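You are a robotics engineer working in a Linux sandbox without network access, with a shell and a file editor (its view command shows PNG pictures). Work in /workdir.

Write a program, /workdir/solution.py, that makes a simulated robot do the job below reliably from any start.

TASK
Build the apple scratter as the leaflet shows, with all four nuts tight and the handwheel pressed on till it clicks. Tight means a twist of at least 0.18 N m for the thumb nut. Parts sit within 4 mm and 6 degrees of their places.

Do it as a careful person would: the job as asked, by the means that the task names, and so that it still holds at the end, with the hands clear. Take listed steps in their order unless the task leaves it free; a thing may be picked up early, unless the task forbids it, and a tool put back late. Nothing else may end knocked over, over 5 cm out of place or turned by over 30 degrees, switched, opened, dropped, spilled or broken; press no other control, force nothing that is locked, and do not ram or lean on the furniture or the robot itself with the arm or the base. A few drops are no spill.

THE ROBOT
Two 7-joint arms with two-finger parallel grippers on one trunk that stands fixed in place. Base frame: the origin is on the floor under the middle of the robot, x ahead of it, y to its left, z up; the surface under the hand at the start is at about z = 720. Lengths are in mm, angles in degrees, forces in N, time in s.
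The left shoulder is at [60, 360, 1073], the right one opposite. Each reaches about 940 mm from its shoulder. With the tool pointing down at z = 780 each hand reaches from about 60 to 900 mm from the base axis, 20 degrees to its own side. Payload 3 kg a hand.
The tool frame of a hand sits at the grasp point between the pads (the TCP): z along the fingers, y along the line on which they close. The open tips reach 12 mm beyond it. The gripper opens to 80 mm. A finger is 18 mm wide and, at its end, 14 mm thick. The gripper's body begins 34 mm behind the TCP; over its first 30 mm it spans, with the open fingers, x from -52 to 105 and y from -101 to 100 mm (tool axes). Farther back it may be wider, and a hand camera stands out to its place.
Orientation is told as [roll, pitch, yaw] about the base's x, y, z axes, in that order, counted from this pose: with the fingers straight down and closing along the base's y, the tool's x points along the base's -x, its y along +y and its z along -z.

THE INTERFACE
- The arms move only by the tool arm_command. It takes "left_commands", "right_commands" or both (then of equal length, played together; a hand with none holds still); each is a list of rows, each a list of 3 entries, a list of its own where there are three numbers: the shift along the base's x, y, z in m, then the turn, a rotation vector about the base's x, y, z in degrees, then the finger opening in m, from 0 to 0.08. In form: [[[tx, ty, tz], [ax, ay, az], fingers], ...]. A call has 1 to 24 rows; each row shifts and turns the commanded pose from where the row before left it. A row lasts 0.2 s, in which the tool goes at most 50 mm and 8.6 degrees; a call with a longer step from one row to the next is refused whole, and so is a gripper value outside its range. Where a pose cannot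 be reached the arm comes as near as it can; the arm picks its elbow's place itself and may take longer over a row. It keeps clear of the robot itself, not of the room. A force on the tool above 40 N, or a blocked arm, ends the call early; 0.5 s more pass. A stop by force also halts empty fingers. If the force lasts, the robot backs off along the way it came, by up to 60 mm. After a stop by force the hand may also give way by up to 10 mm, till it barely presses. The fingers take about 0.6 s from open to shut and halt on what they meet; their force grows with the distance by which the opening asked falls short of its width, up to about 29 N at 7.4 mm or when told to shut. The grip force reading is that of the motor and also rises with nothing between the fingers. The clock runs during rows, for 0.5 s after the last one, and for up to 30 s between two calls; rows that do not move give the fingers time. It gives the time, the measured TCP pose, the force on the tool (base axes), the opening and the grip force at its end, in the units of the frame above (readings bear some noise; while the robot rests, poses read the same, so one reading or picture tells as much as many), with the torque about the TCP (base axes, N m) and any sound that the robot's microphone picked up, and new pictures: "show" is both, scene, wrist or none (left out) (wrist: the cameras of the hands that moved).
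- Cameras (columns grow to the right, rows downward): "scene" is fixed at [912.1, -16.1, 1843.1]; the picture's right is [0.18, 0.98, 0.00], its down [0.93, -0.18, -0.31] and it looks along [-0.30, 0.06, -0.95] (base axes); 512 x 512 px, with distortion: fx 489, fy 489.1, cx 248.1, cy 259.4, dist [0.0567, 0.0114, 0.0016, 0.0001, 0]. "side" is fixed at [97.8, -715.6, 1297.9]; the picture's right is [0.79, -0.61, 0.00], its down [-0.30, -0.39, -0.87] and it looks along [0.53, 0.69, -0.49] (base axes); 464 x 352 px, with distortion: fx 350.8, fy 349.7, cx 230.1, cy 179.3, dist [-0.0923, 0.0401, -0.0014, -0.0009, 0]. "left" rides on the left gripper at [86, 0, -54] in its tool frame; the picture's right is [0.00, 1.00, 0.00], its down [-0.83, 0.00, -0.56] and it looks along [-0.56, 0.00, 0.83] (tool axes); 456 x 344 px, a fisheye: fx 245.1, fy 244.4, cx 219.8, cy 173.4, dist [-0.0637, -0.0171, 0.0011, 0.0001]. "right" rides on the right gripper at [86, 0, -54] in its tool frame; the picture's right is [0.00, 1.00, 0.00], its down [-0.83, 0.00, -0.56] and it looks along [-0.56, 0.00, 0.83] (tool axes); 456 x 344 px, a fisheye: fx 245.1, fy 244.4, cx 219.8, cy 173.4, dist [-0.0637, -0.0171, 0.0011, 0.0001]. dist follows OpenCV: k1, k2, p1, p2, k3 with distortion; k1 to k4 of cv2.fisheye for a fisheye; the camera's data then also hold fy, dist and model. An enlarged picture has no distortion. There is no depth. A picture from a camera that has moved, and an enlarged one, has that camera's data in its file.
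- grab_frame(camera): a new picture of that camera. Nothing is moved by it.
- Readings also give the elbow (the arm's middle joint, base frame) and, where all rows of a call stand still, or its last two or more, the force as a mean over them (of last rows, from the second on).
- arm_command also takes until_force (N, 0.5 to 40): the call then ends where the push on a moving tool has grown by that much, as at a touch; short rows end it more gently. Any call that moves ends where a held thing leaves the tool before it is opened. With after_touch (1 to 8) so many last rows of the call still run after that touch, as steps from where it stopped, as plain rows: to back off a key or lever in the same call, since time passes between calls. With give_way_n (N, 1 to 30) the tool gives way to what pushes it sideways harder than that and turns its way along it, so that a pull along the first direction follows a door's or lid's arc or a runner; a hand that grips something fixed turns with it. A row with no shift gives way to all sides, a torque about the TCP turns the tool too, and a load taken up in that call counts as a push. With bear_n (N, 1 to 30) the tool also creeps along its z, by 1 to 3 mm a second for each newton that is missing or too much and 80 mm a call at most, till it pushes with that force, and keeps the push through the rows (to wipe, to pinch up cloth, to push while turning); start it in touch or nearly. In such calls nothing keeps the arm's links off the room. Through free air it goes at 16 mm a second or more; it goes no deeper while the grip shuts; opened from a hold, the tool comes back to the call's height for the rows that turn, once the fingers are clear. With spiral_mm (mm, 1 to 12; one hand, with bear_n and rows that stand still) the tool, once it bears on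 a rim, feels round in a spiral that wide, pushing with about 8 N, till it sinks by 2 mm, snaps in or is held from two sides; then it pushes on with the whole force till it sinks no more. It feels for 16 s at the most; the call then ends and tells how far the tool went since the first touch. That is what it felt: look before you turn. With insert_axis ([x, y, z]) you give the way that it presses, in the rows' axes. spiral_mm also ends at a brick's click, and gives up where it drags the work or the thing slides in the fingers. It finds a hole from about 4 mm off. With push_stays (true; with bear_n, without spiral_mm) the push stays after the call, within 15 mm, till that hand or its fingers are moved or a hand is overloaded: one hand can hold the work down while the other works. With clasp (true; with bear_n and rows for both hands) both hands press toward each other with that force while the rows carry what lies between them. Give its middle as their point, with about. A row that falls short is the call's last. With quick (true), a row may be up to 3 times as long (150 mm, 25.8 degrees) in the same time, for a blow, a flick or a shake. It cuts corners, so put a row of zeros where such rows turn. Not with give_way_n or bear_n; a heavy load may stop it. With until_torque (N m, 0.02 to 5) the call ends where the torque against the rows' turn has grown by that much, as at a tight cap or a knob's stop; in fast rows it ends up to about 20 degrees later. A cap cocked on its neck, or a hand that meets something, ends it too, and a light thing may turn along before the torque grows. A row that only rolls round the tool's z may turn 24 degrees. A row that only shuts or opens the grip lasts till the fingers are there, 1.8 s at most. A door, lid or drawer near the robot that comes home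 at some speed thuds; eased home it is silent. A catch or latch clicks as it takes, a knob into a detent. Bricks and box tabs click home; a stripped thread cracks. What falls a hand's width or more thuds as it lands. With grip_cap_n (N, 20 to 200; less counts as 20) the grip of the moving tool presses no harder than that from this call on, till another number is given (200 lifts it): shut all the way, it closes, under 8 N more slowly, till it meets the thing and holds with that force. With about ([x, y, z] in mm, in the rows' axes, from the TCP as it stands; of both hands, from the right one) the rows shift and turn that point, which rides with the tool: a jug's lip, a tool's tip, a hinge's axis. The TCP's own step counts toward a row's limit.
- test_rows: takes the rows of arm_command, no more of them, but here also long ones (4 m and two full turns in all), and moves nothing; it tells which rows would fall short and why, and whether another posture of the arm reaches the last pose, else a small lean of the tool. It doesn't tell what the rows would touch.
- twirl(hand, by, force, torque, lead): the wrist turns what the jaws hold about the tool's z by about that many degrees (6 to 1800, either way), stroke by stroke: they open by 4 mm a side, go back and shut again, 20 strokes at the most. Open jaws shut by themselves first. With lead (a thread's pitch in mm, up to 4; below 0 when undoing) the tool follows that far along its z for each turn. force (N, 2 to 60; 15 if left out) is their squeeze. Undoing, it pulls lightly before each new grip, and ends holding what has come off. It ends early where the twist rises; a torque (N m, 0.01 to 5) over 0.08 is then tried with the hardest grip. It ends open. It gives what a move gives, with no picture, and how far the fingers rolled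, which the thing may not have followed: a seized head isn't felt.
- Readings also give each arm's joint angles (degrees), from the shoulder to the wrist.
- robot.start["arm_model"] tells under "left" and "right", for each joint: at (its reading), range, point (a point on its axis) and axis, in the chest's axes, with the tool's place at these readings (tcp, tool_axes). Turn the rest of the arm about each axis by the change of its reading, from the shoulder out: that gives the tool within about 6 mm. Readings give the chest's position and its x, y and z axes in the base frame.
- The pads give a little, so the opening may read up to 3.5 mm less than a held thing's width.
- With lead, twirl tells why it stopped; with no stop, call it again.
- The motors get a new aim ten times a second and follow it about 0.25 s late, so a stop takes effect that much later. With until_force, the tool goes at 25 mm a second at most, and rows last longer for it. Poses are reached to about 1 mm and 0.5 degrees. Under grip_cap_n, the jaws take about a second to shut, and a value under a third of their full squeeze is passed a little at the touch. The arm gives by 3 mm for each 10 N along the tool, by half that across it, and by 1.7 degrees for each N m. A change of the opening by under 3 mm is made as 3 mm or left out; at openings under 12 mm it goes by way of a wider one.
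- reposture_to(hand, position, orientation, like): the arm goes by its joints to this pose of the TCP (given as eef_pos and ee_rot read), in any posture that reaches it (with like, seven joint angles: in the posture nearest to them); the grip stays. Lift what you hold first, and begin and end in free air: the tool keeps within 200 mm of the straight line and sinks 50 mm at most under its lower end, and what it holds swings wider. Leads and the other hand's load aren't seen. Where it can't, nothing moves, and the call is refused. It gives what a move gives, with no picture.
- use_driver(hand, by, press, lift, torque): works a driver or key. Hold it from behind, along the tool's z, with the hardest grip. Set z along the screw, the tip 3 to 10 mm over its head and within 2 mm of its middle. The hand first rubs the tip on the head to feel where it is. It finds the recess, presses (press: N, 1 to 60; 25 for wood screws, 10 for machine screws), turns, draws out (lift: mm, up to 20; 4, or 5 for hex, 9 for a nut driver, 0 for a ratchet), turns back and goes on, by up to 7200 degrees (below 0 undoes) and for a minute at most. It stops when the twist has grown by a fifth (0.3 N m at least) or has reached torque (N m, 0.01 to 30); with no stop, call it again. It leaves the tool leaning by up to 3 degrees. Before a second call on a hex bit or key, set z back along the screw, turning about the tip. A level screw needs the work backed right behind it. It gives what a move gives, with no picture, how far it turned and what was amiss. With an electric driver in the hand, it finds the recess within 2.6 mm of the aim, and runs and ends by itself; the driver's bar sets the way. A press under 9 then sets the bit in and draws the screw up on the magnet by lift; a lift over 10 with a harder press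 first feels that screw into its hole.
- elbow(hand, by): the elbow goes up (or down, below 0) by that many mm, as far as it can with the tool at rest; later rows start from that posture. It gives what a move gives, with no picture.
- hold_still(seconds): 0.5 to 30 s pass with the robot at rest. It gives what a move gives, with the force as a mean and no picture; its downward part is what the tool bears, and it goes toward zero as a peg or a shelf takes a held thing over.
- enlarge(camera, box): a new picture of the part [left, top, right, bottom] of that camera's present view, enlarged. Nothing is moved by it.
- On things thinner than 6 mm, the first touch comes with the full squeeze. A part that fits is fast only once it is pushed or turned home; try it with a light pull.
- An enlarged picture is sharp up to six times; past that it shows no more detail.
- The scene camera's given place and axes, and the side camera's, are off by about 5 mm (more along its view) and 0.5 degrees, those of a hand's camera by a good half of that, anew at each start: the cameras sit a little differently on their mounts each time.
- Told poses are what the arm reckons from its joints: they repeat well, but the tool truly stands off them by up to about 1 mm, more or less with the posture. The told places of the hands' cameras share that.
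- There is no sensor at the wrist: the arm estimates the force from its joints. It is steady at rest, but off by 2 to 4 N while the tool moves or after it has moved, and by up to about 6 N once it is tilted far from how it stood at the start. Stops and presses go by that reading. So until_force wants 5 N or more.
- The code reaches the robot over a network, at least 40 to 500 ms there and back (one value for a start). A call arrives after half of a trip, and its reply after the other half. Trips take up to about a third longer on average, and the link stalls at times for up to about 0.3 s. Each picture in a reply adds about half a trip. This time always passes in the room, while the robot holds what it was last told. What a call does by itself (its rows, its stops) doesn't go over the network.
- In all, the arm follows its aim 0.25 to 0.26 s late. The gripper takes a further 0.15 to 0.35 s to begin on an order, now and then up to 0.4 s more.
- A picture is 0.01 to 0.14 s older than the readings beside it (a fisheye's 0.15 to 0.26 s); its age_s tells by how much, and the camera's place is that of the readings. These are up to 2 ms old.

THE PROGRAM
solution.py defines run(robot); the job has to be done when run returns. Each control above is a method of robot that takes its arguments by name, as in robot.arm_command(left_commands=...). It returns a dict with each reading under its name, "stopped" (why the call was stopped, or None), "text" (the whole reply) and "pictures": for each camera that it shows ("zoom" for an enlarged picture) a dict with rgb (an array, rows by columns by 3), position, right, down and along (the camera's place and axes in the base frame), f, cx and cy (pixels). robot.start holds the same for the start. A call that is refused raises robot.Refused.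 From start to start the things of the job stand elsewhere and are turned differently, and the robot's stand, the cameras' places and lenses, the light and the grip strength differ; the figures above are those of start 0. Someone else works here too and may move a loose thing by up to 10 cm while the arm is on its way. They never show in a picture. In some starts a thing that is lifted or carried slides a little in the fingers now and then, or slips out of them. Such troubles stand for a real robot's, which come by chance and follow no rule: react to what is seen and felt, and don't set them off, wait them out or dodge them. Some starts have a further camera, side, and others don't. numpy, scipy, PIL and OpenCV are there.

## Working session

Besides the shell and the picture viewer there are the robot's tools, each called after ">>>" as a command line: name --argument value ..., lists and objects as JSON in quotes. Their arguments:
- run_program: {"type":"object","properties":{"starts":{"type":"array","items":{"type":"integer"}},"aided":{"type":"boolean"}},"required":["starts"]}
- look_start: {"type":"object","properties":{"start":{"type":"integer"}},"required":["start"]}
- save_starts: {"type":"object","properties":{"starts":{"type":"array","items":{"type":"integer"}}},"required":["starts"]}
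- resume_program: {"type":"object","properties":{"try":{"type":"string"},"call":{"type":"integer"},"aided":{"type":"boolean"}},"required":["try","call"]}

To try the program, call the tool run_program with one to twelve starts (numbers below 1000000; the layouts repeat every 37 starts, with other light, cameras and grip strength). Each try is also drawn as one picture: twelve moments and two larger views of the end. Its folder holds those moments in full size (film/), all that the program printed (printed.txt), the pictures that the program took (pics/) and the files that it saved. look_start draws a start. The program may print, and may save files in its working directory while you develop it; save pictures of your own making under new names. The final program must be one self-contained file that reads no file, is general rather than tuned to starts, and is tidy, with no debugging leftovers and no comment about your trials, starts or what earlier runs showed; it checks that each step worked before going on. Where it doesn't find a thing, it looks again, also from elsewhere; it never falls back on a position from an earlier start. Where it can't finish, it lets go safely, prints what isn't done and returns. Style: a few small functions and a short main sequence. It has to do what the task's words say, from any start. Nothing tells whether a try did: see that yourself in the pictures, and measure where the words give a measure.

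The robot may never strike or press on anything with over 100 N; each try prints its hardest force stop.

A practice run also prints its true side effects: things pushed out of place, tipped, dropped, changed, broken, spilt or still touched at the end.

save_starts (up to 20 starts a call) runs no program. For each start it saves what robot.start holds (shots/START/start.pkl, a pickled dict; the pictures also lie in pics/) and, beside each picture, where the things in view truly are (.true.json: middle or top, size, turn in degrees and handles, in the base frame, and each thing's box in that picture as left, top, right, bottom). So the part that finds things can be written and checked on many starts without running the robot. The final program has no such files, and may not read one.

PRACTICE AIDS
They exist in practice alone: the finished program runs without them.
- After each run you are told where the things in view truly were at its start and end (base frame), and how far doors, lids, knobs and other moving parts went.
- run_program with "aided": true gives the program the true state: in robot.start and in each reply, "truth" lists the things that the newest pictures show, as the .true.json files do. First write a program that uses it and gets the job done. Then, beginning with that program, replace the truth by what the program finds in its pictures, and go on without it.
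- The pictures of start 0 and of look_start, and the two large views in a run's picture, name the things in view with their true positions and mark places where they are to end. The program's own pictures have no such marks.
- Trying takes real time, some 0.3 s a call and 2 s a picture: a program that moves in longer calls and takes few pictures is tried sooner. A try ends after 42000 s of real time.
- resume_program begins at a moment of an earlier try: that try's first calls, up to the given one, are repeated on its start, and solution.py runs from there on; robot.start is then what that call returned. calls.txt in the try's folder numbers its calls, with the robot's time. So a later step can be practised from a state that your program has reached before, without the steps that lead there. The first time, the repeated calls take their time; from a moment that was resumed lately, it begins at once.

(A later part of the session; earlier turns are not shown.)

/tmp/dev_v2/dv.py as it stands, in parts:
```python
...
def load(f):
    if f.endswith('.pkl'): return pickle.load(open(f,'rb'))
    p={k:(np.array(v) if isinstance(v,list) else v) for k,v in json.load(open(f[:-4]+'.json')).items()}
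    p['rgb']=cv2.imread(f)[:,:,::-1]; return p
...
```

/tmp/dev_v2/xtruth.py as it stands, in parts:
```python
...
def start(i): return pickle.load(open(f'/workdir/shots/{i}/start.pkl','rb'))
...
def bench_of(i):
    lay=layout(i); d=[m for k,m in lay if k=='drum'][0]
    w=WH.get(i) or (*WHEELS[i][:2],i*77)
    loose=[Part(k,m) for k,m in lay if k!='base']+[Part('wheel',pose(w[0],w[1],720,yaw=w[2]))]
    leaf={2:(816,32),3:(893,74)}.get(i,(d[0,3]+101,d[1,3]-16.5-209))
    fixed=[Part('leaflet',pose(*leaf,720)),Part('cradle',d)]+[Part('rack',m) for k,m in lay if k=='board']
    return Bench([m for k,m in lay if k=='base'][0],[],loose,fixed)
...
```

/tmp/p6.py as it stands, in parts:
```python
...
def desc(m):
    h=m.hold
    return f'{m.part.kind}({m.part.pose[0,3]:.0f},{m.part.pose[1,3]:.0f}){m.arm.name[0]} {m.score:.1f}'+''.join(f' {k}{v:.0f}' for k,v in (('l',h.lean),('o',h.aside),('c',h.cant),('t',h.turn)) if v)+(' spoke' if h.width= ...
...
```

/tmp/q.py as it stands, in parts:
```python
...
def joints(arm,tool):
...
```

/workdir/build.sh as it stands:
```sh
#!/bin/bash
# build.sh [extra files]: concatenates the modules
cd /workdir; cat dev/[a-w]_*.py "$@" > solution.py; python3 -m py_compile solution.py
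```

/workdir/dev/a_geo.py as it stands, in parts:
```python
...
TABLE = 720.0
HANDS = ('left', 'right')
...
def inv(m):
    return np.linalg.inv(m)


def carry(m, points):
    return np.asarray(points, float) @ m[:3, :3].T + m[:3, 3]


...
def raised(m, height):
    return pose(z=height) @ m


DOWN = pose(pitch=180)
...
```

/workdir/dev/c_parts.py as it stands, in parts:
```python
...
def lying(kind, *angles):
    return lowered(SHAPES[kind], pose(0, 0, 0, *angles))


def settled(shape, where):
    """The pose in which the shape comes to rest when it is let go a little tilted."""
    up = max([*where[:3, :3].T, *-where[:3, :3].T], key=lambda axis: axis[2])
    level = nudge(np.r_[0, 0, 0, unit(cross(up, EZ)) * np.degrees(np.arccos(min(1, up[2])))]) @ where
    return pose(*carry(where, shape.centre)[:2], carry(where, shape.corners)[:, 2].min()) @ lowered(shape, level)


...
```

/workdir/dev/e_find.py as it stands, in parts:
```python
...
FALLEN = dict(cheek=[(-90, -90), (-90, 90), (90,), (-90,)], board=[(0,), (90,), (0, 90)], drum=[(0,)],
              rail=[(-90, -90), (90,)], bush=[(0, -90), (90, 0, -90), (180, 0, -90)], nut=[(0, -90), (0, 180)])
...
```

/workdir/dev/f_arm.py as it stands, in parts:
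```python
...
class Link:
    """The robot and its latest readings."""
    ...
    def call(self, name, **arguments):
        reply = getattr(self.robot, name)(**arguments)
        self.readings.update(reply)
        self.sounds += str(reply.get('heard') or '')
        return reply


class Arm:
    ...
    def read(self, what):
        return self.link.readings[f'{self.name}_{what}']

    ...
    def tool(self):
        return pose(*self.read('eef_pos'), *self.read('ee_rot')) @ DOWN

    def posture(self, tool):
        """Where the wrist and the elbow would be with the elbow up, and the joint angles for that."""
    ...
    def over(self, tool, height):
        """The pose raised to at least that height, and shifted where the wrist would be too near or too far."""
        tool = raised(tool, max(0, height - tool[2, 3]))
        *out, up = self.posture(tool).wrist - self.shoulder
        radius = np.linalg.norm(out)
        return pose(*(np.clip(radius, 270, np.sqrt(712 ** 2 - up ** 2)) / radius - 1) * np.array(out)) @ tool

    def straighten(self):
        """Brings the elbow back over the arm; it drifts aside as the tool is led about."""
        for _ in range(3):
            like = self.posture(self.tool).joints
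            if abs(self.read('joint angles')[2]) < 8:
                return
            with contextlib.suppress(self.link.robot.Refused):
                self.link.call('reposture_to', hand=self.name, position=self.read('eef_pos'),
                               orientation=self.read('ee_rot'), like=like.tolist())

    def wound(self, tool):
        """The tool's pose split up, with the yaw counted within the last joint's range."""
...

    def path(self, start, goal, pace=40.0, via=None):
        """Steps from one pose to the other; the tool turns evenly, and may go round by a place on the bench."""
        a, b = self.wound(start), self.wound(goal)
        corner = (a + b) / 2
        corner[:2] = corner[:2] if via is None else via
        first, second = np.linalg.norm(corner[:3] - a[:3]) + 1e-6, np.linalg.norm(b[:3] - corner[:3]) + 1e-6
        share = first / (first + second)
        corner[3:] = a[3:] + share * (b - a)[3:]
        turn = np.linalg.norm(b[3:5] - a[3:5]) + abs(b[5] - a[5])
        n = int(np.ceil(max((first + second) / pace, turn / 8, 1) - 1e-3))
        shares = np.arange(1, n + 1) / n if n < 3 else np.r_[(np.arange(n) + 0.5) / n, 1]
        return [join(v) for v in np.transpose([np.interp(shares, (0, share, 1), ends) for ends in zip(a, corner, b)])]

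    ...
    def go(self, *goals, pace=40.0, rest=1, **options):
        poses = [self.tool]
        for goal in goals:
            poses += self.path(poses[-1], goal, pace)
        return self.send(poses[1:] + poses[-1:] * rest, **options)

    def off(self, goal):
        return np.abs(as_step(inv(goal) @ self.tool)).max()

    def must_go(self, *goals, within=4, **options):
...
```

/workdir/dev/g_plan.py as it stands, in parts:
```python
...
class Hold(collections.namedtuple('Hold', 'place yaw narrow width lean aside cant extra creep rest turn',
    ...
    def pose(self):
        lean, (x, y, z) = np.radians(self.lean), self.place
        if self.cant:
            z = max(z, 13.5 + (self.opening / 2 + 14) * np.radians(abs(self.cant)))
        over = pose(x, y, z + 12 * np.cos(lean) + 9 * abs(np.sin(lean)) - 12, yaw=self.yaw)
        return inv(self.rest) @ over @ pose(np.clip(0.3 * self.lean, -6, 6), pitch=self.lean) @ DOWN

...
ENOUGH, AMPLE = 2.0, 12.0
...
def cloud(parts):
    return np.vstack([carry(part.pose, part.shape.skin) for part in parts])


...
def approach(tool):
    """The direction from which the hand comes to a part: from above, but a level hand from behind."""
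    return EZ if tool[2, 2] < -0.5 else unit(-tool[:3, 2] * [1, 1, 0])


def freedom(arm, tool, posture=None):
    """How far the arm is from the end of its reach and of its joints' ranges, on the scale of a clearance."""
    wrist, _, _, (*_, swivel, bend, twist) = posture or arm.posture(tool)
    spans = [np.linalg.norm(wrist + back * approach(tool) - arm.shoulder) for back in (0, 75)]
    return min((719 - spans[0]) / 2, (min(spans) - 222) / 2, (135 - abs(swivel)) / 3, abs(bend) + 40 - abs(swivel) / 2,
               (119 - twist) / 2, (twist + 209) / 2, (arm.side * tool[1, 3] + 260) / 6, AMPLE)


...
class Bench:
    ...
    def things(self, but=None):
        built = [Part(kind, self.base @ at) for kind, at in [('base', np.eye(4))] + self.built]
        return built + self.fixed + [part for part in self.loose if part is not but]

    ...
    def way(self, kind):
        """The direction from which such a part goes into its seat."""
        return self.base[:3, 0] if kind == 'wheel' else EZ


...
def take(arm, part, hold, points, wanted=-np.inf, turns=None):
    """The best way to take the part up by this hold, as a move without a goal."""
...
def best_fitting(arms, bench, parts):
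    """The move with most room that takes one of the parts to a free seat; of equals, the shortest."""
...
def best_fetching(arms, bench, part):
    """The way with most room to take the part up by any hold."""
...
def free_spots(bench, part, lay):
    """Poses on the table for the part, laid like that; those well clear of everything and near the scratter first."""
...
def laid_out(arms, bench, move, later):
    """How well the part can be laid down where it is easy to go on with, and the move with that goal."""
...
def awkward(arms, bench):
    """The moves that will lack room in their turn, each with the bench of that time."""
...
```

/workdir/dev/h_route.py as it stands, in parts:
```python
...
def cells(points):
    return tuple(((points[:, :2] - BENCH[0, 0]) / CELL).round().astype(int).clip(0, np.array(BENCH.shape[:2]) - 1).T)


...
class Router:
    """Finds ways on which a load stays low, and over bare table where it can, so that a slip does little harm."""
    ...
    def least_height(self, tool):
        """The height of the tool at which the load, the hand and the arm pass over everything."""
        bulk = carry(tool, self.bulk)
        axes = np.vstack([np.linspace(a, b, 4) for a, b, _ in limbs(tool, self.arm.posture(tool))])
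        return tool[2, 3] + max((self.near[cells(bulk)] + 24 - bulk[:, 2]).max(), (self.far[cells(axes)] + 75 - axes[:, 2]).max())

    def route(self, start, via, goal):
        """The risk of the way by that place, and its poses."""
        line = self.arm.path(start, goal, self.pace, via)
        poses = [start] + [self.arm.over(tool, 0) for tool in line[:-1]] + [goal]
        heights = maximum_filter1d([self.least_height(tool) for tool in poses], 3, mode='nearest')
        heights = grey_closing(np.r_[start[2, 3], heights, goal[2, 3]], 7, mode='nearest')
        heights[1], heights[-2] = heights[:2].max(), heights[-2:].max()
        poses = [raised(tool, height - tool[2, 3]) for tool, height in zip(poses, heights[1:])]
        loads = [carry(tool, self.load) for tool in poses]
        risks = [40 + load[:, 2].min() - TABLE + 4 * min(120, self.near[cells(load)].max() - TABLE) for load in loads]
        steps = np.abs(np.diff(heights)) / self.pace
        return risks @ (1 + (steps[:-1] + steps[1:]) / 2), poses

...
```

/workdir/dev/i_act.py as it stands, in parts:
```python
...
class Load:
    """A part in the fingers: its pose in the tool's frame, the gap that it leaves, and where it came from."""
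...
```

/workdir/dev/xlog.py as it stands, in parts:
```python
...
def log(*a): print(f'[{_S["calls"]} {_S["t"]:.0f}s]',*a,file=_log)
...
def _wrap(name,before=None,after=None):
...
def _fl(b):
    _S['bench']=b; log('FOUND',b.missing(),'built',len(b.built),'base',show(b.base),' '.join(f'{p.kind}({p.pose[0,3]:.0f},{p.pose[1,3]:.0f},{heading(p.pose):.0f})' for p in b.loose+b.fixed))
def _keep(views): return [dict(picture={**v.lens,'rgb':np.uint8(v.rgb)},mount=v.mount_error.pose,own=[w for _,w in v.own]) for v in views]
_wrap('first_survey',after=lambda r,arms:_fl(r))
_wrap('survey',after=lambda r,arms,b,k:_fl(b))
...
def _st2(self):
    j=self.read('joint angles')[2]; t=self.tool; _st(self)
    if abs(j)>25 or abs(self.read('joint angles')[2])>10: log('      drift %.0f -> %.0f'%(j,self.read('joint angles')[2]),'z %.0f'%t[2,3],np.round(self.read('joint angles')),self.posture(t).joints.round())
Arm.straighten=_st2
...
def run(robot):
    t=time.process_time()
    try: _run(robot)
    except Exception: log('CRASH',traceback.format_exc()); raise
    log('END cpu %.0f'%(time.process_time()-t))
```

```bash
cd /workdir; grep -n "'elbow'\|\.elbow(" -r dev/x*.py /tmp/dev_v1 /tmp/dev_v2 | head; cat > dev/x6.py <<'EOF'


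def run(robot):
    link=Link(robot); arms=[Arm(link,n) for n in HANDS]; arm=arms[1]
    print(robot.start['arm_model']['right']['range'])
    def st(tag,goal): print(tag,'t %.1f'%link.readings['time_s'],np.round(arm.read('joint angles')),arm.posture(arm.tool).joints.round(),'elbow',arm.read('elbow'),'off %.1f'%arm.off(goal))
    for goals in ([pose(360,-430,1080)],[pose(640,-430,1080),pose(640,-110,1080),pose(360,-110,1080),pose(400,-480,1080)],
                  [pose(600,-200,1010,yaw=-80),pose(600,-200,1010,yaw=150)],[pose(600,-200,1010)],
                  [pose(600,-200,1000,yaw=-90),pose(400,-480,1000,yaw=-109)@pose(roll=55)],[pose(500,-400,1010)],[pose(560,-300,1000,yaw=10,pitch=-85)],[pose(600,-300,1000,yaw=25,pitch=-85)],[pose(600,-300,1000,yaw=-25,pitch=-85)],[pose(500,-400,1010)]):
        for g in goals: arm.go(g@DOWN,rest=2)
        g=goals[-1]@DOWN
        st('moved',g)
        for k in range(2):
            try:
                r=link.call('elbow',hand='right',by=150); st('  elbow',g)
                if k==0: print('      ',r['text'][:150].replace('\n',' '))
            except robot.Refused as e: print('  refused',e)
EOF
./build.sh dev/x6.py
```

```text
dev/x3.py:9:            v=real(p); out.append(dict(hand=arm.name,tag=tag,picture={**v.lens,'rgb':p['rgb']},gap=arm.read('finger_gap'),tool=arm.tool,truth=link.readings.get('truth'),elbow=arm.read('elbow'),joints=arm.read('joint angles'))); return v
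dev/x4.py:11:                out.append(dict(picture=p,tool=R.tool,elbow=R.read('elbow'),joints=R.read('joint angles')))
dev/x5.py:5:    def st(tag,arm=R): print(f'{tag:10s} t={link.readings["time_s"]:.1f}',split(arm.tool),np.array(arm.read('joint angles')),'elbow off',np.array(arm.read('elbow'))-arm.posture(arm.tool)[1])
dev/x5.py:11:    r=link.call('elbow',hand='right',by=200); st('elbow'); print(r['text'][:150])
dev/x5.py:14:        r=link.call('elbow',hand='right',by=200); st('elbow')
/tmp/dev_v1/x3.py:9:            v=real(p); out.append(dict(hand=arm.name,tag=tag,picture={**v.lens,'rgb':p['rgb']},gap=arm.read('finger_gap'),tool=arm.tool,truth=link.readings.get('truth'),elbow=arm.read('elbow'),joints=arm.read('joint angles'))); return v
/tmp/dev_v1/x5.py:5:    def st(tag,arm=R): print(f'{tag:10s} t={link.readings["time_s"]:.1f}',split(arm.tool),np.array(arm.read('joint angles')),'elbow off',np.array(arm.read('elbow'))-arm.posture(arm.tool)[1])
/tmp/dev_v1/x5.py:11:    r=link.call('elbow',hand='right',by=200); st('elbow'); print(r['text'][:150])
/tmp/dev_v1/x5.py:14:        r=link.call('elbow',hand='right',by=200); st('elbow')
/tmp/dev_v1/x4.py:11:                out.append(dict(picture=p,tool=R.tool,elbow=R.read('elbow'),joints=R.read('joint angles')))
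```

>>> run_program --starts '[1]' --aided true

```text
start 1: the program ran to its end; ended at 85 s after 42 calls; force stops 0; side effects: none; picture: runs/024_start1/film.png
truly, at the start (base frame, mm): scratter base middle [550.0, 1.0, 801.0], turned -78.0 degrees; pulp dish middle [655.0, 433.0, 735.0], turned -121.0 degrees; oak cheek middle [555.0, 154.0, 770.0], turned -93.0 degrees; top rail middle [546.0, -150.0, 731.0], turned -90.0 degrees; bronze bush middle [355.0, -71.0, 733.0], turned -122.0 degrees; oak cheek middle [575.0, 206.0, 770.0], turned 92.0 degrees; top rail middle [628.0, -227.0, 731.0], turned -94.0 degrees; bronze bush middle [486.0, -286.0, 733.0], turned -120.0 degrees; breast board middle [550.0, 300.0, 768.0], turned 0.0 degrees; breast board middle [550.0, 260.0, 768.0], turned 0.0 degrees; studded drum middle [741.0, 209.0, 758.0], turned 180.0 degrees; green hopper middle [525.0, -425.0, 751.0], turned 89.0 degrees; thumb nut middle [721.0, -57.0, 731.0], turned -161.0 degrees; thumb nut middle [849.0, 239.0, 731.0], turned -64.0 degrees; thumb nut middle [589.0, -292.0, 731.0], turned -79.0 degrees; thumb nut middle [794.0, -46.0, 731.0], turned -93.0 degrees
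truly, at the end (base frame, mm): scratter base middle [550.0, 1.0, 801.0], turned -78.0 degrees; pulp dish middle [655.0, 433.0, 735.0], turned -121.0 degrees; oak cheek middle [555.0, 154.0, 770.0], turned -93.0 degrees; top rail middle [546.0, -150.0, 731.0], turned -90.0 degrees; bronze bush middle [355.0, -71.0, 733.0], turned -122.0 degrees; oak cheek middle [575.0, 206.0, 770.0], turned 92.0 degrees; top rail middle [628.0, -227.0, 731.0], turned -94.0 degrees; bronze bush middle [486.0, -286.0, 733.0], turned -120.0 degrees; breast board middle [550.0, 300.0, 768.0], turned 0.0 degrees; breast board middle [550.0, 260.0, 768.0], turned 0.0 degrees; studded drum middle [741.0, 209.0, 758.0], turned 180.0 degrees; green hopper middle [525.0, -425.0, 751.0], turned 89.0 degrees; thumb nut middle [721.0, -57.0, 731.0], turned -161.0 degrees; thumb nut middle [849.0, 239.0, 731.0], turned -64.0 degrees; thumb nut middle [589.0, -292.0, 731.0], turned -79.0 degrees; thumb nut middle [794.0, -46.0, 731.0], turned -93.0 degrees
1068.0] left_ee_rot: [0.0, 0.0, 0.0] left_force: [-0.3, 0.9, 0.4] left_ft_torque: [0.0, -0.2, -0.34] left_fi
  elbow t 56.9 [ 124.   49. -120.  168.   89.   25.  119.] [ -31.  -24.    0.  161. -105.   -8.  -93.] elbow [1.1, -145.9, 1312.1] off 160.5
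moved t 58.5 [ 125.   48. -121.  168.   90.   25.  119.] [ -31.  -22.    0.  158. -113.  -11.  -82.] elbow [2.0, -152.0, 1318.1] off 153.4
  elbow t 59.5 [ 126.   46. -122.  168.   89.   24.  119.] [ -31.  -22.    0.  158. -113.  -11.  -82.] elbow [1.0, -160.1, 1324.8] off 153.4
       time_s: 59.5 left_eef_pos: [563.8, 252.1, 1067.9] left_ee_rot: [0.0, 0.0, 0.0] left_force: [1.0, 1.0, 0.4] left_ft_torque: [0.0, 0.06, -0.31] left_fin
  elbow t 60.4 [ 126.   46. -122.  168.   89.   24.  119.] [ -31.  -22.    0.  158. -113.  -11.  -82.] elbow [1.0, -160.1, 1324.8] off 153.4
moved t 62.2 [ 131.   39. -128.  167.   89.   18.  119.] [ -30.  -26.    0.  171.  -58.  -10. -133.] elbow [2.9, -197.1, 1350.0] off 207.6
  elbow t 63.1 [ 133.   38. -130.  167.   88.   17.  119.] [ -30.  -26.    0.  171.  -57.   -9. -135.] elbow [3.1, -205.8, 1355.2] off 207.6
       time_s: 63.1 left_eef_pos: [563.8, 252.2, 1068.0] left_ee_rot: [0.0, 0.0, 0.0] left_force: [0.3, 0.2, 0.4] left_ft_torque: [0.14, 0.07, -0.14] left_fi
  elbow t 64.0 [ 133.   38. -130.  167.   88.   17.  119.] [ -30.  -26.    0.  171.  -57.  -10. -134.] elbow [3.1, -205.8, 1355.2] off 207.6
moved t 71.4 [104.  99. -78. 130. 158.   3. -53.] [  18.    2.    0.  147. -130.   63. -203.] elbow [63.2, -39.8, 1007.9] off 0.7
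  elbow t 72.4 [104.  98. -79. 130. 160.   3. -56.] [  18.    2.    0.  147. -130.   63. -203.] elbow [64.1, -39.1, 1013.1] off 0.9
       time_s: 72.4 left_eef_pos: [563.8, 252.2, 1068.0] left_ee_rot: [0.0, 0.0, 0.0] left_force: [0.7, -0.4, -0.1] left_ft_torque: [0.07, 0.06, -0.1] left_f
  elbow t 73.3 [104.  97. -79. 130. 163.   3. -60.] [  18.    2.    0.  147. -130.   63. -203.] elbow [65.3, -38.1, 1019.1] off 0.8
moved t 83.2 [ 47.   6. -42. 122. 164. -32. 102.] [ -3. -15.   0. 154. -31.  20. -71.] elbow [165.9, -326.9, 1380.2] off 94.6
  elbow t 84.1 [ 47.   6. -42. 122. 164. -32. 102.] [ -3. -15.   0. 154. -31.  20. -71.] elbow [166.0, -326.0, 1379.9] off 94.6
       time_s: 84.1 left_eef_pos: [563.8, 252.2, 1068.0] left_ee_rot: [0.0, 0.0, 0.0] left_force: [0.7, -0.1, -0.2] left_ft_torque: [0.07, 0.12, -0.11] left_
  elbow t 85.0 [ 47.   6. -42. 122. 164. -32. 102.] [ -3. -15.   0. 154. -31.  20. -71.] elbow [165.9, -327.1, 1379.8] off 94.6
```

```bash
cd /workdir; grep -v 'time_s' runs/024_start1/printed.txt | cut -c1-170 | head -24
```

```text
[[-164.0, 164.0], [-99.0, 99.0], [-164.0, 164.0], [6.0, 174.0], [-164.0, 164.0], [-33.0, 179.0], [-209.0, 119.0]]
moved t 2.6 [ -5. -46.  -8. 157.  -6.  68.  -8.] [-13. -45.   0. 157.   0.  68. -13.] elbow [-109.9, -357.1, 1352.0] off 0.4
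  elbow t 3.5 [ -5. -46.  -8. 157.  -6.  68.  -8.] [-13. -45.   0. 157.   0.  68. -13.] elbow [-109.9, -357.1, 1352.0] off 0.3
  elbow t 4.4 [ -5. -46.  -8. 157.  -6.  68.  -8.] [-13. -45.   0. 157.   0.  68. -13.] elbow [-109.9, -357.1, 1352.0] off 0.3
moved t 16.0 [  5. -37. -22. 150. -14.  66.  -7.] [-19. -34.   0. 150.   0.  64. -19.] elbow [-64.9, -402.1, 1371.9] off 0.5
  elbow t 17.1 [ -4. -35. -14. 150.  -9.  65. -12.] [-19. -34.   0. 150.   0.  64. -19.] elbow [-58.0, -373.1, 1377.0] off 0.6
  elbow t 18.0 [ -4. -35. -14. 150.  -9.  65. -12.] [-19. -34.   0. 150.   0.  64. -19.] elbow [-58.0, -373.1, 1377.0] off 0.5
moved t 28.8 [  -8.    7.   25.  120.   -4.   54. -131.] [  16.    7.    0.  120.   -0.   54. -133.] elbow [176.9, -341.0, 1377.2] off 0.6
  elbow t 29.7 [  -8.    7.   25.  120.   -4.   54. -131.] [  17.    6.    0.  120.   -0.   54. -133.] elbow [176.9, -341.0, 1377.2] off 0.5
  elbow t 30.6 [  -8.    7.   25.  120.   -4.   54. -131.] [  17.    6.    0.  120.   -0.   54. -133.] elbow [176.9, -341.0, 1377.2] off 0.5
moved t 35.6 [  1.   6.  16. 120.  -3.  53.  18.] [ 17.   6.   0. 120.  -0.  53.  17.] elbow [174.0, -335.0, 1378.0] off 0.4
  elbow t 36.5 [  1.   6.  16. 120.  -3.  53.  18.] [ 17.   6.   0. 120.  -0.  53.  17.] elbow [174.0, -335.0, 1378.0] off 0.4
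  elbow t 37.4 [  1.   6.  16. 120.  -3.  53.  18.] [ 17.   6.   0. 120.  -0.  53.  17.] elbow [174.0, -335.0, 1378.0] off 0.4
moved t 46.8 [ 124.   56. -117.  174.  132.   26.    0.] [-19. -33.   0. 164. 180.   6. -90.] elbow [-12.1, -116.9, 1278.9] off 0.5
  elbow t 48.6 [ 146.   35. -156.  166.  160.    8.  -55.] [ -19.  -33.    0.  164. -180.    6.  -90.] elbow [-19.9, -265.0, 1375.1] off 0.4
  elbow t 49.5 [ 146.   35. -156.  166.  160.    8.  -55.] [ -19.  -33.    0.  164. -180.    6.  -90.] elbow [-20.8, -265.0, 1375.0] off 0.4
moved t 55.1 [ 122.   52. -118.  168.   90.   28.  119.] [ -31.  -24.    0.  161. -105.   -8.  -93.] elbow [3.1, -131.1, 1299.0] off 160.5
  elbow t 56.0 [ 124.   49. -120.  168.   89.   24.  119.] [ -31.  -24.    0.  161. -105.   -8.  -93.] elbow [1.1, -145.9, 1312.1] off 160.5
  elbow t 56.9 [ 124.   49. -120.  168.   89.   25.  119.] [ -31.  -24.    0.  161. -105.   -8.  -93.] elbow [1.1, -145.9, 1312.1] off 160.5
moved t 58.5 [ 125.   48. -121.  168.   90.   25.  119.] [ -31.  -22.    0.  158. -113.  -11.  -82.] elbow [2.0, -152.0, 1318.1] off 153.4
  elbow t 59.5 [ 126.   46. -122.  168.   89.   24.  119.] [ -31.  -22.    0.  158. -113.  -11.  -82.] elbow [1.0, -160.1, 1324.8] off 153.4
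  elbow t 60.4 [ 126.   46. -122.  168.   89.   24.  119.] [ -31.  -22.    0.  158. -113.  -11.  -82.] elbow [1.0, -160.1, 1324.8] off 153.4
moved t 62.2 [ 131.   39. -128.  167.   89.   18.  119.] [ -30.  -26.    0.  171.  -58.  -10. -133.] elbow [2.9, -197.1, 1350.0] off 207.6
  elbow t 63.1 [ 133.   38. -130.  167.   88.   17.  119.] [ -30.  -26.    0.  171.  -57.   -9. -135.] elbow [3.1, -205.8, 1355.2] off 207.6
```

```bash
cd /workdir; cat /tmp/p7.py; echo ------; cat /tmp/p6.py; echo -----; cat /tmp/r1.py; echo ----; cat dev/xlib.py | head -60
```

```text
exec(open('/tmp/p6.py').read())
rng=np.random.default_rng(int(sys.argv[1]))
for kind in FALLEN:
  for angles in FALLEN[kind]:
    b=bench_of(1); part=[p for p in b.loose if p.kind==kind][0]; rest=lying(kind,*angles)
    spots=list(itertools.islice(free_spots(b,part,rest),60)); part.pose=spots[rng.integers(len(spots))]
    line=''; t=time.time()
    for n in range(4):
        d=best_fitting(arms,b,[part]) 
        if take(d.arm,part,d.hold,cloud(b.things(but=part))).score>=ENOUGH: line+=f' fit {d.arm.name[0]} {take(d.arm,part,d.hold,cloud(b.things(but=part))).score:.1f}'; break
        m=best_fetching(arms,b,part)
        if not m.arm: line+=' NONE'; break
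        later=[l for dd,l in awkward(arms,b) if dd.part is part][0]
        s,m=laid_out(arms,b,m,later); line+=f' [{desc(m)} -> {s:.1f}]'
        if m.goal is None: break
        part.pose=settled(part.shape,m.goal)
    print(kind,angles,line,f'{time.time()-t:.0f}s',flush=True)
------
exec(open('/workdir/dev/dv.py').read()); exec(open('/workdir/dev/xtruth.py').read())
arms=fake_arms()
def desc(m):
    h=m.hold
    return f'{m.part.kind}({m.part.pose[0,3]:.0f},{m.part.pose[1,3]:.0f}){m.arm.name[0]} {m.score:.1f}'+''.join(f' {k}{v:.0f}' for k,v in (('l',h.lean),('o',h.aside),('c',h.cant),('t',h.turn)) if v)+(' spoke' if h.width==7.4 else '')
def plan(b,moves=None):
    t=time.time(); line=''; n=0; worst=0
    try:
      while len(b.built)<16 and n<30:
        t1=time.time(); m=next_move(arms,b); n+=1; worst=max(worst,time.time()-t1)
        b.loose.remove(m.part)
        if moves is not None: moves.append((m._replace(arm=m.arm.name),b.copy()))
        if m.seat is None:
            b.loose.append(Part(m.part.kind,settled(m.part.shape,m.goal))); line+=f' @{len(b.built)}[{desc(m)}]' if m.score<5 or len(b.built) else f' {m.part.kind[0]}'
        else:
            b.built.append((m.part.kind,m.seat))
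            if m.score<2: line+=f' FIT[{desc(m)}]'
    except Trouble as e: line+=f' TROUBLE {e}'
    return line+f' {time.time()-t:.0f}s/{worst:.0f}'
if __name__=='__main__' and sys.argv[0].endswith('p6.py'):
  for i in map(int,sys.argv[1:]):
    moves=[]; print(i,plan(bench_of(i),moves),flush=True)
    pickle.dump([(m.arm,m.part.kind,m.part.pose,tuple(m.hold),m.tool,m.goal,m.seat,b.base,b.built,[(p.kind,p.pose) for p in b.loose],[(p.kind,p.pose) for p in b.fixed]) for m,b in moves],open(f'/tmp/moves{i}.pkl','wb'))
-----
exec(open('/workdir/dev/dv.py').read()); exec(open('/workdir/dev/xtruth.py').read())
src=open('/tmp/map.py').read(); exec(src[src.index('def plan_map'):src.index('if __name__')])
arms=dict(zip(HANDS,fake_arms())); ims=[]
for i in map(int,sys.argv[1:]):
    line=''
    for n,(h,kind,pp,hold,tool,goal,seat,base,built,loose,fixed) in enumerate(pickle.load(open(f'/tmp/moves{i}.pkl','rb'))):
        arm=arms[h]; hold=Hold(*hold); b=Bench(base,built,[Part(*p) for p in loose],[Part(*p) for p in fixed])
        arm.load=Load(kind,inv(hold.pose),20,pp)
        st=pose(*25*EZ)@tool
        g=over_seat(arm,b,seat,ENTRY[kind]+(55 if kind=='wheel' else 20)) if seat is not None else raised(goal,32)@hold.pose
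        t=time.time(); R=Router(arm,b); P=R.best(st,g); t=time.time()-t
        full=[st]
        for p in P+[g]: full+=arm.path(full[-1],p,20)
        pts=cloud(b.things()); tree=cKDTree(pts)
        gaps=[min(tree.query(carry(p,R.bulk))[0].min(),*(from_line(pts,a,c).min()-r for a,c,r in limbs(p,arm.posture(p)))) for p in full]
        hs=[carry(p,R.load)[:,2].min()-TABLE for p in full]; fr=[freedom(arm,p) for p in full]
        over=np.mean([R.near[cells(carry(p,R.load))].max()>TABLE+5 for p in full])
        line+=f' {kind[:2]}:{len(full)}r h{np.median(hs):.0f}/{max(hs):.0f} g{min(gaps):.0f} o{over:.1f}'+(f' F{min(fr):.0f}' if min(fr)<0 else '')+(f' {t:.0f}s' if t>2.5 else '')+' |'
        if len(ims)<12 and n%2==0:
            im=plan_map(b,f'{i} {kind} {h}',.4)
            for p,hh in zip(full,hs):
                c=carry(p,R.load).mean(0); cv2.circle(im,(int((600-c[1])*.4),int((1100-c[0])*.4)),3,(int(max(0,255-hh*1.5)),0,int(min(255,hh*1.5))),-1)
            ims.append(im[60:])
    print(i,line)
tile(ims,4)
----
import numpy as np, cv2, pickle, time
from scipy.spatial.transform import Rotation as Rot
R0=np.diag([-1.,1,-1])
def rpy(r,p,y): return Rot.from_euler('xyz',[r,p,y],degrees=True).as_matrix()@R0
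CAM_P=np.array([86.,0,-54]); 
def project(p,X):
    X=np.atleast_2d(np.asarray(X,float))-p['position']
    x,y,z=X@p['right'],X@p['down'],X@p['along']
    fy=p.get('fy',p['f'])
    if p.get('model')=='fisheye':
        r=np.hypot(x,y)+1e-9; th=np.arctan2(r,z); k=p['dist']
        d=th*(1+k[0]*th**2+k[1]*th**4+k[2]*th**6+k[3]*th**8)
        a,b=d*x/r,d*y/r
    else:
        a,b=x/z,y/z
        if 'dist' in p:
            k=p['dist']; r2=a*a+b*b; g=1+k[0]*r2+k[1]*r2**2+k[4]*r2**3
            a,b=a*g+2*k[2]*a*b+k[3]*(r2+2*a*a), b*g+k[2]*(r2+2*b*b)+2*k[3]*a*b
    return np.c_[p['f']*a+p['cx'],fy*b+p['cy']]
class X:
    def __init__(s,robot):
        s.r=robot; s.last=robot.start; s.gap={'left':80,'right':80}; s.pics=dict(robot.start['pictures']); s.truth={}
        s.note(robot.start)
    def note(s,r):
        if 'left_eef_pos' in r: s.last=r
        s.pics.update(r.get('pictures') or {})
        if r.get('truth'): s.truth=r['truth']
        return r
    def pose(s,h): return np.array(s.last[h+'_eef_pos']),rpy(*s.last[h+'_ee_rot'])
    def move(s,h,p=None,R=None,gap=None,step=40,turn=8,rest=2,**kw):
        p0,Q=s.pose(h)
        p=p0 if p is None else np.asarray(p,float); R=Q if R is None else R
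        if gap is not None: s.gap[h]=gap
        d=p-p0; w=Rot.from_matrix(R@Q.T).as_rotvec(degrees=True)
        n=int(max(1,np.ceil(np.linalg.norm(d)/step),np.ceil(np.linalg.norm(w)/turn)))
        rows=[[(d/n/1000).tolist(),(w/n).tolist(),s.gap[h]/1000]]*n+[[[0,0,0],[0,0,0],s.gap[h]/1000]]*rest
        while rows:
            r=s.note(s.r.arm_command(**{h+'_commands':rows[:24]},**kw)); rows=rows[24:]
            if r['stopped']: print('stopped',r['stopped']); break
        return r
    def cam_to(s,h,target,dist,yaw,pitch):
        R=rpy(0,pitch,yaw)
        al=R@np.array([-0.5624,0,0.8269])
        p=np.asarray(target)-al*dist-R@CAM_P
        r=s.move(h,p,R,rest=4)
        print('cam_to',h,p.round(0),'err',(s.pose(h)[0]-p).round(1))
    def zoom(s,h,target,rad,name=None):
        if h in('left','right'):
            p,R=s.pose(h); c=dict(s.r.start['pictures'][h]); 
            c.update(position=p+R@CAM_P,right=R@[0,1,0],down=R@[-0.8269,0,-0.5624],along=R@[-0.5624,0,0.8269])
        else: c=s.r.start['pictures'][h]
        u,v=project(c,target)[0]; k=rad*c['f']/np.linalg.norm(np.asarray(target)-c['position'])
        H,W=c['rgb'].shape[:2]
        box=[int(max(0,u-k)),int(max(0,v-k)),int(min(W,u+k)),int(min(H,v+k))]
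        r=s.note(s.r.enlarge(camera=h,box=box))
        if name: 
            cv2.imwrite(name+'.png',r['pictures']['zoom']['rgb'][:,:,::-1]); pickle.dump(r['pictures']['zoom'],open(name+'.pkl','wb'))
        return r
```

```bash
cd /workdir; python3 - <<'EOF'
import re
def sub(f,a,b,n=1):
    s=open(f).read(); assert s.count(a)>=1,(f,a); open(f,'w').write(s.replace(a,b,n))
sub('dev/f_arm.py','''    def straighten(self):
        """Brings the elbow back over the arm; it drifts aside as the tool is led about."""
        for _ in range(3):
            like = self.posture(self.tool).joints
            if abs(self.read('joint angles')[2]) < 8:
                return
            with contextlib.suppress(self.link.robot.Refused):
                self.link.call('reposture_to', hand=self.name, position=self.read('eef_pos'),
                               orientation=self.read('ee_rot'), like=like.tolist())
''','''    def straighten(self):
        """Brings the elbow back over the arm, as it drifts aside on the way. The hand swings, so a long way is gone aloft."""
        for _ in range(3):
            if abs(self.read('joint angles')[2]) < 8:
                return
            if np.abs(self.posture(self.tool).joints - self.read('joint angles')).max() > 36:
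                self.must_go(self.over(self.tool, 1040), within=np.inf, pace=30, rest=0)
            with contextlib.suppress(self.link.robot.Refused):
                self.link.call('reposture_to', hand=self.name, position=self.read('eef_pos'),
                               orientation=self.read('ee_rot'), like=self.posture(self.tool).joints.tolist())
''')
sub('dev/f_arm.py','''    def path(self, start, goal, pace=40.0, via=None):
        """Steps from one pose to the other; the tool turns evenly, and may go round by a place on the bench."""''','''    def path(self, start, goal, pace=40.0, via=None, upright=False):
        """Steps from one pose to the other; the tool turns evenly. It may go round by a place, and be upright there."""''')
sub('dev/f_arm.py','''        first, second = np.linalg.norm(corner[:3] - a[:3]) + 1e-6, np.linalg.norm(b[:3] - corner[:3]) + 1e-6
        share = first / (first + second)
        corner[3:] = a[3:] + share * (b - a)[3:]
        turn = np.linalg.norm(b[3:5] - a[3:5]) + abs(b[5] - a[5])
''','''        first, second = (np.linalg.norm(end[:3] - corner[:3]) + 3 * upright * np.hypot(*end[3:5]) + 1e-6 for end in (a, b))
        share = first / (first + second)
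        corner[3:] = (a[3:] + share * (b - a)[3:]) * [not upright, not upright, 1]
        turn = np.hypot(*(a - corner)[3:5]) + np.hypot(*(b - corner)[3:5]) + abs(b[5] - a[5])
''')
s=open('dev/h_route.py').read()
a=s.index('    def route(self'); 
s=s[:a]+'''    def route(self, start, goal, via=None, upright=False):
        """The risk of the way by that place, and its poses. Joints that would have to race count as a risk too."""
        line = self.arm.path(start, goal, self.pace, via, upright)
        poses = [start] + [self.arm.over(tool, 0) for tool in line[:-1]] + [goal]
        heights = maximum_filter1d([self.least_height(tool) for tool in poses], 3, mode='nearest')
        heights = grey_closing(np.r_[start[2, 3], heights, goal[2, 3]], 7, mode='nearest')
        heights[1], heights[-2] = heights[:2].max(), heights[-2:].max()
        poses = [raised(tool, height - tool[2, 3]) for tool, height in zip(poses, heights[1:])]
        loads = [carry(tool, self.load) for tool in poses]
        risks = [40 + load[:, 2].min() - TABLE + 4 * min(120, self.near[cells(load)].max() - TABLE) for load in loads]
        steps = np.abs(np.diff(heights)) / self.pace
        joints = np.array([self.arm.posture(tool).joints for tool in poses])
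        racing = (np.abs(np.diff(joints, axis=0)).max(1) - 15).clip(0).sum()
        return risks @ (1 + (steps[:-1] + steps[1:]) / 2) + 200 * racing, poses

    def best(self, start, goal):
        a, b = start[:2, 3], goal[:2, 3]
        leaning = max(start[2, 2], goal[2, 2]) > -0.9
        vias = [via for via in VIAS if (self.arm.load or leaning) and self.arm.side * via[1] > -200
                and np.linalg.norm(via - self.arm.shoulder[:2]) < 780
                and np.linalg.norm(via - a) + np.linalg.norm(via - b) < np.linalg.norm(a - b) + 260]
        routes = (self.route(start, goal, via, upright) for via in [None] + vias for upright in {False, leaning})
        return min(routes, key=lambda option: option[0])[1]


VIAS = np.array(list(itertools.product(range(330, 800, 65), range(-520, 521, 65))), float)


def travel(arm, bench, goal):
    """Takes the hand to the goal, which it comes down to from above."""
    router = Router(arm, bench)
    poses = router.best(arm.tool, goal)
    for first in range(0, len(poses), 12):
        arm.must_go(*poses[first:first + 12], within=60, pace=router.pace, rest=0)
        arm.straighten()
    arm.must_go(poses[-1], goal, pace=router.pace, rest=3)
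'''
open('dev/h_route.py','w').write(s)
EOF
./build.sh; cat dev/dv.py | head -40
cat > /tmp/p8.py <<'EOF'
exec(open('/tmp/p6.py').read())
rng=np.random.default_rng(int(sys.argv[1]))
def strain(arm,b,st,g):
    t=time.time(); P=Router(arm,b).best(st,g); t=time.time()-t
    J=np.array([arm.posture(p).joints for p in P+[g]])
    return f'<{len(P)}r d{np.abs(np.diff(J,axis=0)).max():.0f} e{J[:,3].max():.0f} F{min(freedom(arm,p) for p in P):.0f} h{max(p[2,3] for p in P):.0f} {t:.0f}s>'
for kind in FALLEN:
  for angles in FALLEN[kind]:
    b=bench_of(1); part=[p for p in b.loose if p.kind==kind][0]; rest=lying(kind,*angles)
    spots=list(itertools.islice(free_spots(b,part,rest),60)); part.pose=spots[rng.integers(len(spots))]
    line=''; t=time.time()
    for n in range(4):
        d=best_fitting(arms,b,[part]) 
        if take(d.arm,part,d.hold,cloud(b.things(but=part))).score>=ENOUGH: line+=f' fit {d.arm.name[0]}'; break
        m=best_fetching(arms,b,part)
        if not m.arm: line+=' NONE'; break
        later=[l for dd,l in awkward(arms,b) if dd.part is part][0]
        s,m=laid_out(arms,b,m,later); line+=f' [{desc(m)} -> {s:.1f}]'
        if m.goal is None: break
        arm=m.arm; arm.load=None
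        line+=strain(arm,b,pose(400,480*arm.side,1080)@DOWN,pose(*70*approach(m.tool))@m.tool)
        arm.load=Load(kind,inv(m.hold.pose),20,part.pose); b.loose.remove(part)
        line+=strain(arm,b,raised(m.tool,25),raised(m.goal,32)@m.hold.pose); arm.load=None; b.loose.append(part)
        part.pose=settled(part.shape,m.goal)
        t0=m.goal@m.hold.pose
        line+=strain(arm,b,pose(*70*approach(t0))@t0,pose(500,200*arm.side,900)@DOWN)
    print(kind,angles,line,flush=True)
EOF
(python3 /tmp/p8.py 1 > /tmp/o1.txt 2>&1 &  python3 /tmp/p8.py 2 > /tmp/o2.txt 2>&1; wait); cat /tmp/o1.txt /tmp/o2.txt | cut -c1-330
```

```text
import glob,pickle,json,sys,time,os
for _f in sorted(glob.glob('/workdir/dev/[a-w]_*.py')): exec(compile(open(_f).read(),_f,'exec'))
np.set_printoptions(suppress=True,precision=2,linewidth=200)
def load(f):
    if f.endswith('.pkl'): return pickle.load(open(f,'rb'))
    p={k:(np.array(v) if isinstance(v,list) else v) for k,v in json.load(open(f[:-4]+'.json')).items()}
    p['rgb']=cv2.imread(f)[:,:,::-1]; return p
def tile(ims,cols,out='/tmp/a.png'):
    H=max(i.shape[0] for i in ims);W=max(i.shape[1] for i in ims)
    o=np.zeros((H*((len(ims)+cols-1)//cols),W*cols,3),np.uint8)
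    for k,i in enumerate(ims): o[k//cols*H:k//cols*H+i.shape[0],k%cols*W:k%cols*W+i.shape[1]]=i
    cv2.imwrite(out,o)
def draw(view,items,others=(),scale=1,label='',gamma=0.75):
    im=(255*(view.rgb[:,:,::-1]/255)**gamma).astype(np.uint8).copy()
    if scale!=1: im=cv2.resize(im,None,fx=scale,fy=scale,interpolation=cv2.INTER_CUBIC)
    for e in gather([view],items,others,2):
        w=e.nearest(np.zeros(e.count),max(0.4,e.pixel))[1]
        for q,k in zip((view.project(e.points)+.5)*scale-.5,w):
            cv2.circle(im,(int(q[0]*16),int(q[1]*16)),14,(255,255,0) if k>.4 else (255,0,255),-1,cv2.LINE_AA,4)
    cv2.putText(im,label,(3,14),0,.45,(0,255,255))
    return im
def ortho(view,frame,half,size=540,grid=10,label='',gamma=0.7):
    s=size/(2*half); u=(np.arange(size)+.5)/s-half
    U,V=np.meshgrid(u,-u)
    im=view.sample(carry(frame,np.dstack([U,V,0*U])))[:,:,::-1]
    im=np.clip(255*(im/255.)**gamma,0,255).astype(np.uint8).copy()
    for g in np.arange(-(half//grid)*grid,half+1,grid):
        for g2 in np.arange(-(half//grid)*grid,half+1,grid):
            cv2.circle(im,(int((g+half)*s),int((g2+half)*s)),1,(255,255,0) if g and g2 else (255,0,255),-1)
        if g%(2*grid)==0:
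            cv2.putText(im,'%d'%g,(int((g+half)*s)-8,size-3),0,.35,(0,255,255)); cv2.putText(im,'%d'%g,(0,int((half-g)*s)+3),0,.35,(0,255,255))
    cv2.putText(im,label,(30,14),0,.5,(0,0,255))
    return im
def show(m): return '(%.1f %.1f %.1f | %.2f %.2f %.2f)'%(*m[:3,3],*Rotation.from_matrix(m[:3,:3]).as_euler('xyz',degrees=True))
cheek (-90, -90)  [cheek(330,300)l 5.3 t90 -> 12.0]<14r d44 e171 F3 h1080 0s><42r d35 e172 F-4 h861 1s><31r d15 e168 F12 h900 2s> fit l
cheek (-90, 90)  [cheek(430,380)l 11.8 t90 -> 12.0]<14r d44 e169 F11 h1080 0s><26r d34 e170 F-3 h847 0s><31r d15 e168 F12 h900 2s> fit l
cheek (90,)  NONE
cheek (-90,)  fit l
board (0,)  fit l
board (90,)  [board(400,440)l 11.8 t90 -> 9.8]<14r d44 e167 F12 h1080 0s><47r d36 e166 F5 h921 2s><36r d14 e171 F3 h900 2s> fit l
board (0, 90)  fit l
drum (0,)  fit l
rail (-90, -90)  [rail(351,-260)r 11.5 l-20 t90 -> 6.1]<16r d42 e174 F-5 h1080 0s><31r d11 e165 F12 h903 1s><22r d7 e153 F12 h900 1s> fit r
rail (90,)  fit r
bush (0, -90)  [bush(340,13)r 14.3 l-27 t75 -> 8.9]<17r d146 e164 F12 h1080 1s><25r d21 e152 F12 h870 0s><25r d9 e149 F12 h900 1s> fit r
bush (90, 0, -90)  [bush(353,220)r 8.4 l48 t75 -> 6.2]<31r d44 e164 F7 h1080 3s><21r d11 e140 F5 h812 1s><40r d6 e164 F3 h900 2s> fit r
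bush (180, 0, -90)  [bush(340,-140)l 8.7 l48 t75 -> 11.8]<31r d44 e164 F12 h1080 3s><27r d132 e145 F12 h872 0s><17r d15 e165 F12 h900 1s> [bush(340,-47)l 13.8 l48 t75 -> 8.9]<20r d42 e164 F12 h1080 2s><16r d133 e147 F12 h918 0s><17r d15 e165 F12 h900 1s> fit r
nut (0, -90)  [nut(380,369)l 11.0 l-27 t75 -> 11.3]<17r d41 e163 F12 h1080 0s><28r d16 e163 F12 h884 1s><20r d4 e144 F12 h900 1s> fit r
nut (0, 180)  [nut(360,220)l 11.0 l-27 t75 -> 9.0]<19r d41 e165 F12 h1080 1s><28r d14 e162 F12 h856 0s><25r d8 e155 F12 h900 1s> [nut(332,132)l 8.4 l-27 t75 -> 11.3]<23r d41 e161 F12 h1080 1s><17r d16 e161 F12 h884 0s><20r d4 e144 F12 h900 1s> fit r
cheek (-90, -90)  [cheek(385,425)l 11.9 t90 -> 12.0]<9r d44 e163 F12 h1080 0s><36r d15 e164 F12 h852 1s><31r d15 e168 F12 h900 2s> fit l
cheek (-90, 90)  [cheek(430,220)r -12.7 t90 -> 12.0]<36r d44 e164 F-0 h1080 0s><25r d12 e129 F-0 h847 1s><36r d15 e165 F12 h918 2s> fit l
cheek (90,)  NONE
cheek (-90,)  fit l
board (0,)  fit l
board (90,)  [board(452,448)l 11.9 t90 -> 9.8]<10r d44 e163 F12 h1080 0s><42r d32 e166 F5 h921 2s><36r d14 e171 F3 h900 2s> fit l
board (0, 90)  NONE
drum (0,)  fit l
rail (-90, -90)  [rail(351,-340)r 11.3 l-20 t90 -> 6.1]<16r d42 e172 F1 h1080 0s><31r d7 e165 F12 h903 1s><22r d7 e153 F12 h900 1s> fit r
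rail (90,)  NONE
bush (0, -90)  [bush(327,0)l 1.8 -> 8.8]<25r d44 e164 F12 h1080 0s><25r d9 e143 F11 h771 0s><11r d7 e144 F12 h917 0s> [bush(353,-80)l 10.8 l48 t75 -> 8.9]<31r d44 e164 F12 h1080 3s><29r d43 e140 F12 h868 0s><12r d54 e158 F5 h900 1s> fit r
bush (90, 0, -90)  [bush(360,313)l 11.8 l-27 t75 -> 8.9]<40r d44 e165 F-3 h1080 1s><21r d10 e159 F6 h778 2s><31r d10 e149 F12 h900 2s> fit r
bush (180, 0, -90)  [bush(380,380)l 8.0 l48 t75 -> 11.8]<25r d42 e171 F3 h1080 1s><35r d129 e162 F6 h931 2s><17r d15 e165 F12 h900 1s> [bush(340,-47)l 13.8 l48 t75 -> 8.9]<20r d42 e164 F12 h1080 2s><16r d133 e147 F12 h918 0s><17r d15 e165 F12 h900 1s> fit r
nut (0, -90)  [nut(368,212)r 7.2 l48 t75 -> 11.9]<25r d43 e164 F5 h1080 3s><20r d144 e135 F5 h848 0s><17r d11 e166 F12 h900 1s> fit r
nut (0, 180)  [nut(380,380)l 11.0 l-27 t75 -> 9.0]<19r d41 e162 F12 h1080 1s><32r d17 e162 F12 h842 1s><25r d8 e155 F12 h900 1s> [nut(332,132)l 8.4 l-27 t75 -> 11.3]<23r d41 e161 F12 h1080 1s><17r d16 e161 F12 h884 0s><20r d4 e144 F12 h900 1s> fit r
```

```bash
cd /workdir; cat > /tmp/ed.py <<'EOF'
def sub(f,a,b,n=1):
    f='/workdir/dev/'+f; s=open(f).read(); assert s.count(a)>=1,(f,a); open(f,'w').write(s.replace(a,b,n))
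EOF
python3 - <<'EOF'
exec(open('/tmp/ed.py').read())
sub('h_route.py','''        heights = grey_closing(''','''        if not self.arm.load:
            heights = np.maximum(heights, np.linspace(start[2, 3], goal[2, 3], len(poses)))
        heights = grey_closing(''')
sub('g_plan.py','''    return min((719 - spans[0]) / 2, (min(spans) - 222) / 2, (135 - abs(swivel)) / 3, abs(bend) + 40 - abs(swivel) / 2,
               (119 - twist) / 2, (twist + 209) / 2, (arm.side * tool[1, 3] + 260) / 6, AMPLE)''','''    return min((719 - spans[0]) / 2, (min(spans) - 222) / 3, (135 - abs(swivel)) / 3, abs(bend) + 40 - abs(swivel) / 2,
               3.5 + abs(bend) / 8, (119 - twist) / 2, (twist + 209) / 2, (arm.side * tool[1, 3] + 260) / 6, AMPLE)''')
sub('xlog.py',"_wrap('first_survey',after=lambda r,arms:_fl(r))","_wrap('first_survey',lambda arms:_S.update(arms=arms),after=lambda r,arms:_fl(r))")
sub('xlog.py',"    except Exception: log('CRASH',traceback.format_exc()); raise","    except Exception as e: log('CRASH',traceback.format_exc()); print('CRASH',repr(e)[:100])")
sub('xlog.py',"    if abs(j)>25 or abs(self.read('joint angles')[2])>10: log(","    if abs(j)>25 and t[2,3]<1000 or abs(self.read('joint angles')[2])>10 or self.off(t)>5: log(")
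EOF
./build.sh dev/xlog.py; (python3 /tmp/p8.py 1 > /tmp/o1.txt 2>&1 &  python3 /tmp/p6.py 0 3 5 14 15 26 33 > /tmp/o2.txt 2>&1; wait); cat /tmp/o1.txt /tmp/o2.txt | cut -c1-330
```

```text
cheek (-90, -90)  [cheek(330,300)l 3.5 t90 -> 11.2]<14r d13 e171 F2 h1080 0s><42r d35 e172 F-4 h861 1s><31r d15 e168 F6 h900 2s> fit l
cheek (-90, 90)  [cheek(430,380)l 4.0 t90 -> 10.7]<14r d12 e169 F6 h1080 0s><40r d28 e167 F5 h864 2s><36r d12 e163 F6 h900 2s> fit l
cheek (90,)  NONE
cheek (-90,)  fit l
board (0,)  fit r
board (90,)  [board(400,440)l 3.9 t90 -> 9.8]<14r d13 e167 F6 h1080 0s><47r d36 e166 F4 h921 2s><36r d14 e171 F2 h900 2s> fit l
board (0, 90)  fit l
drum (0,)  fit l
rail (-90, -90)  [rail(351,-260)l 7.2 t90 -> 7.9]<21r d7 e160 F7 h1080 0s><25r d10 e168 F5 h897 1s><36r d14 e170 F5 h900 2s> fit l
rail (90,)  fit r
bush (0, -90)  [bush(340,13)l 10.8 l48 t75 -> 6.4]<20r d11 e151 F10 h1080 2s><18r d42 e140 F4 h777 0s><12r d54 e158 F4 h900 1s> fit l
bush (90, 0, -90)  [bush(353,220)r 8.4 l48 t75 -> 6.2]<31r d11 e158 F7 h1080 3s><21r d11 e140 F5 h812 1s><40r d6 e155 F3 h900 2s> fit l
bush (180, 0, -90)  [bush(340,-140)l 8.7 l48 t75 -> 6.4]<31r d12 e158 F7 h1080 3s><27r d132 e145 F5 h872 0s><17r d15 e166 F5 h900 1s> [bush(340,-47)l 13.8 l48 t75 -> 6.5]<20r d9 e157 F11 h1080 2s><16r d133 e147 F5 h918 0s><17r d15 e166 F5 h900 1s> fit l
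nut (0, -90)  [nut(380,369)l 9.1 l-27 t75 -> 9.1]<17r d12 e164 F8 h1080 0s><28r d16 e163 F5 h884 1s><20r d4 e144 F8 h900 1s> fit r
nut (0, 180)  [nut(360,220)l 9.2 l-27 t75 -> 9.0]<41r d11 e164 F-4 h1080 2s><25r d14 e164 F0 h819 1s><25r d11 e164 F6 h900 1s> [nut(332,132)l 8.4 l-27 t75 -> 9.1]<23r d14 e160 F7 h1080 1s><17r d16 e161 F7 h884 0s><20r d4 e144 F8 h900 1s> fit r
0  c n r n n 30s/3
3  n w n @0[nut(829,31)l 3.1 l37 c6] 40s/6
5  b w b n n n 37s/3
14  n n b @0[nut(812,18)r 3.2 l40] @0[wheel(942,-252)r -1.0 l47 spoke] 35s/4
15  r @0[wheel(932,-237)r 3.5 l40 spoke] @0[nut(874,43)l -1.0 l31 o21 c-4] 23s/4
26  r n @0[nut(914,249)l 4.4 l-26 o24 c3] @0[wheel(941,-370)r 1.6 l40 spoke] @0[nut(834,-25)r 1.3 l-15 c8] 49s/7
33  w n @0[nut(867,-84)r 3.6 l22 o24 c4] @0[nut(838,-15)r -0.8 l-17 c9] n 44s/6
```

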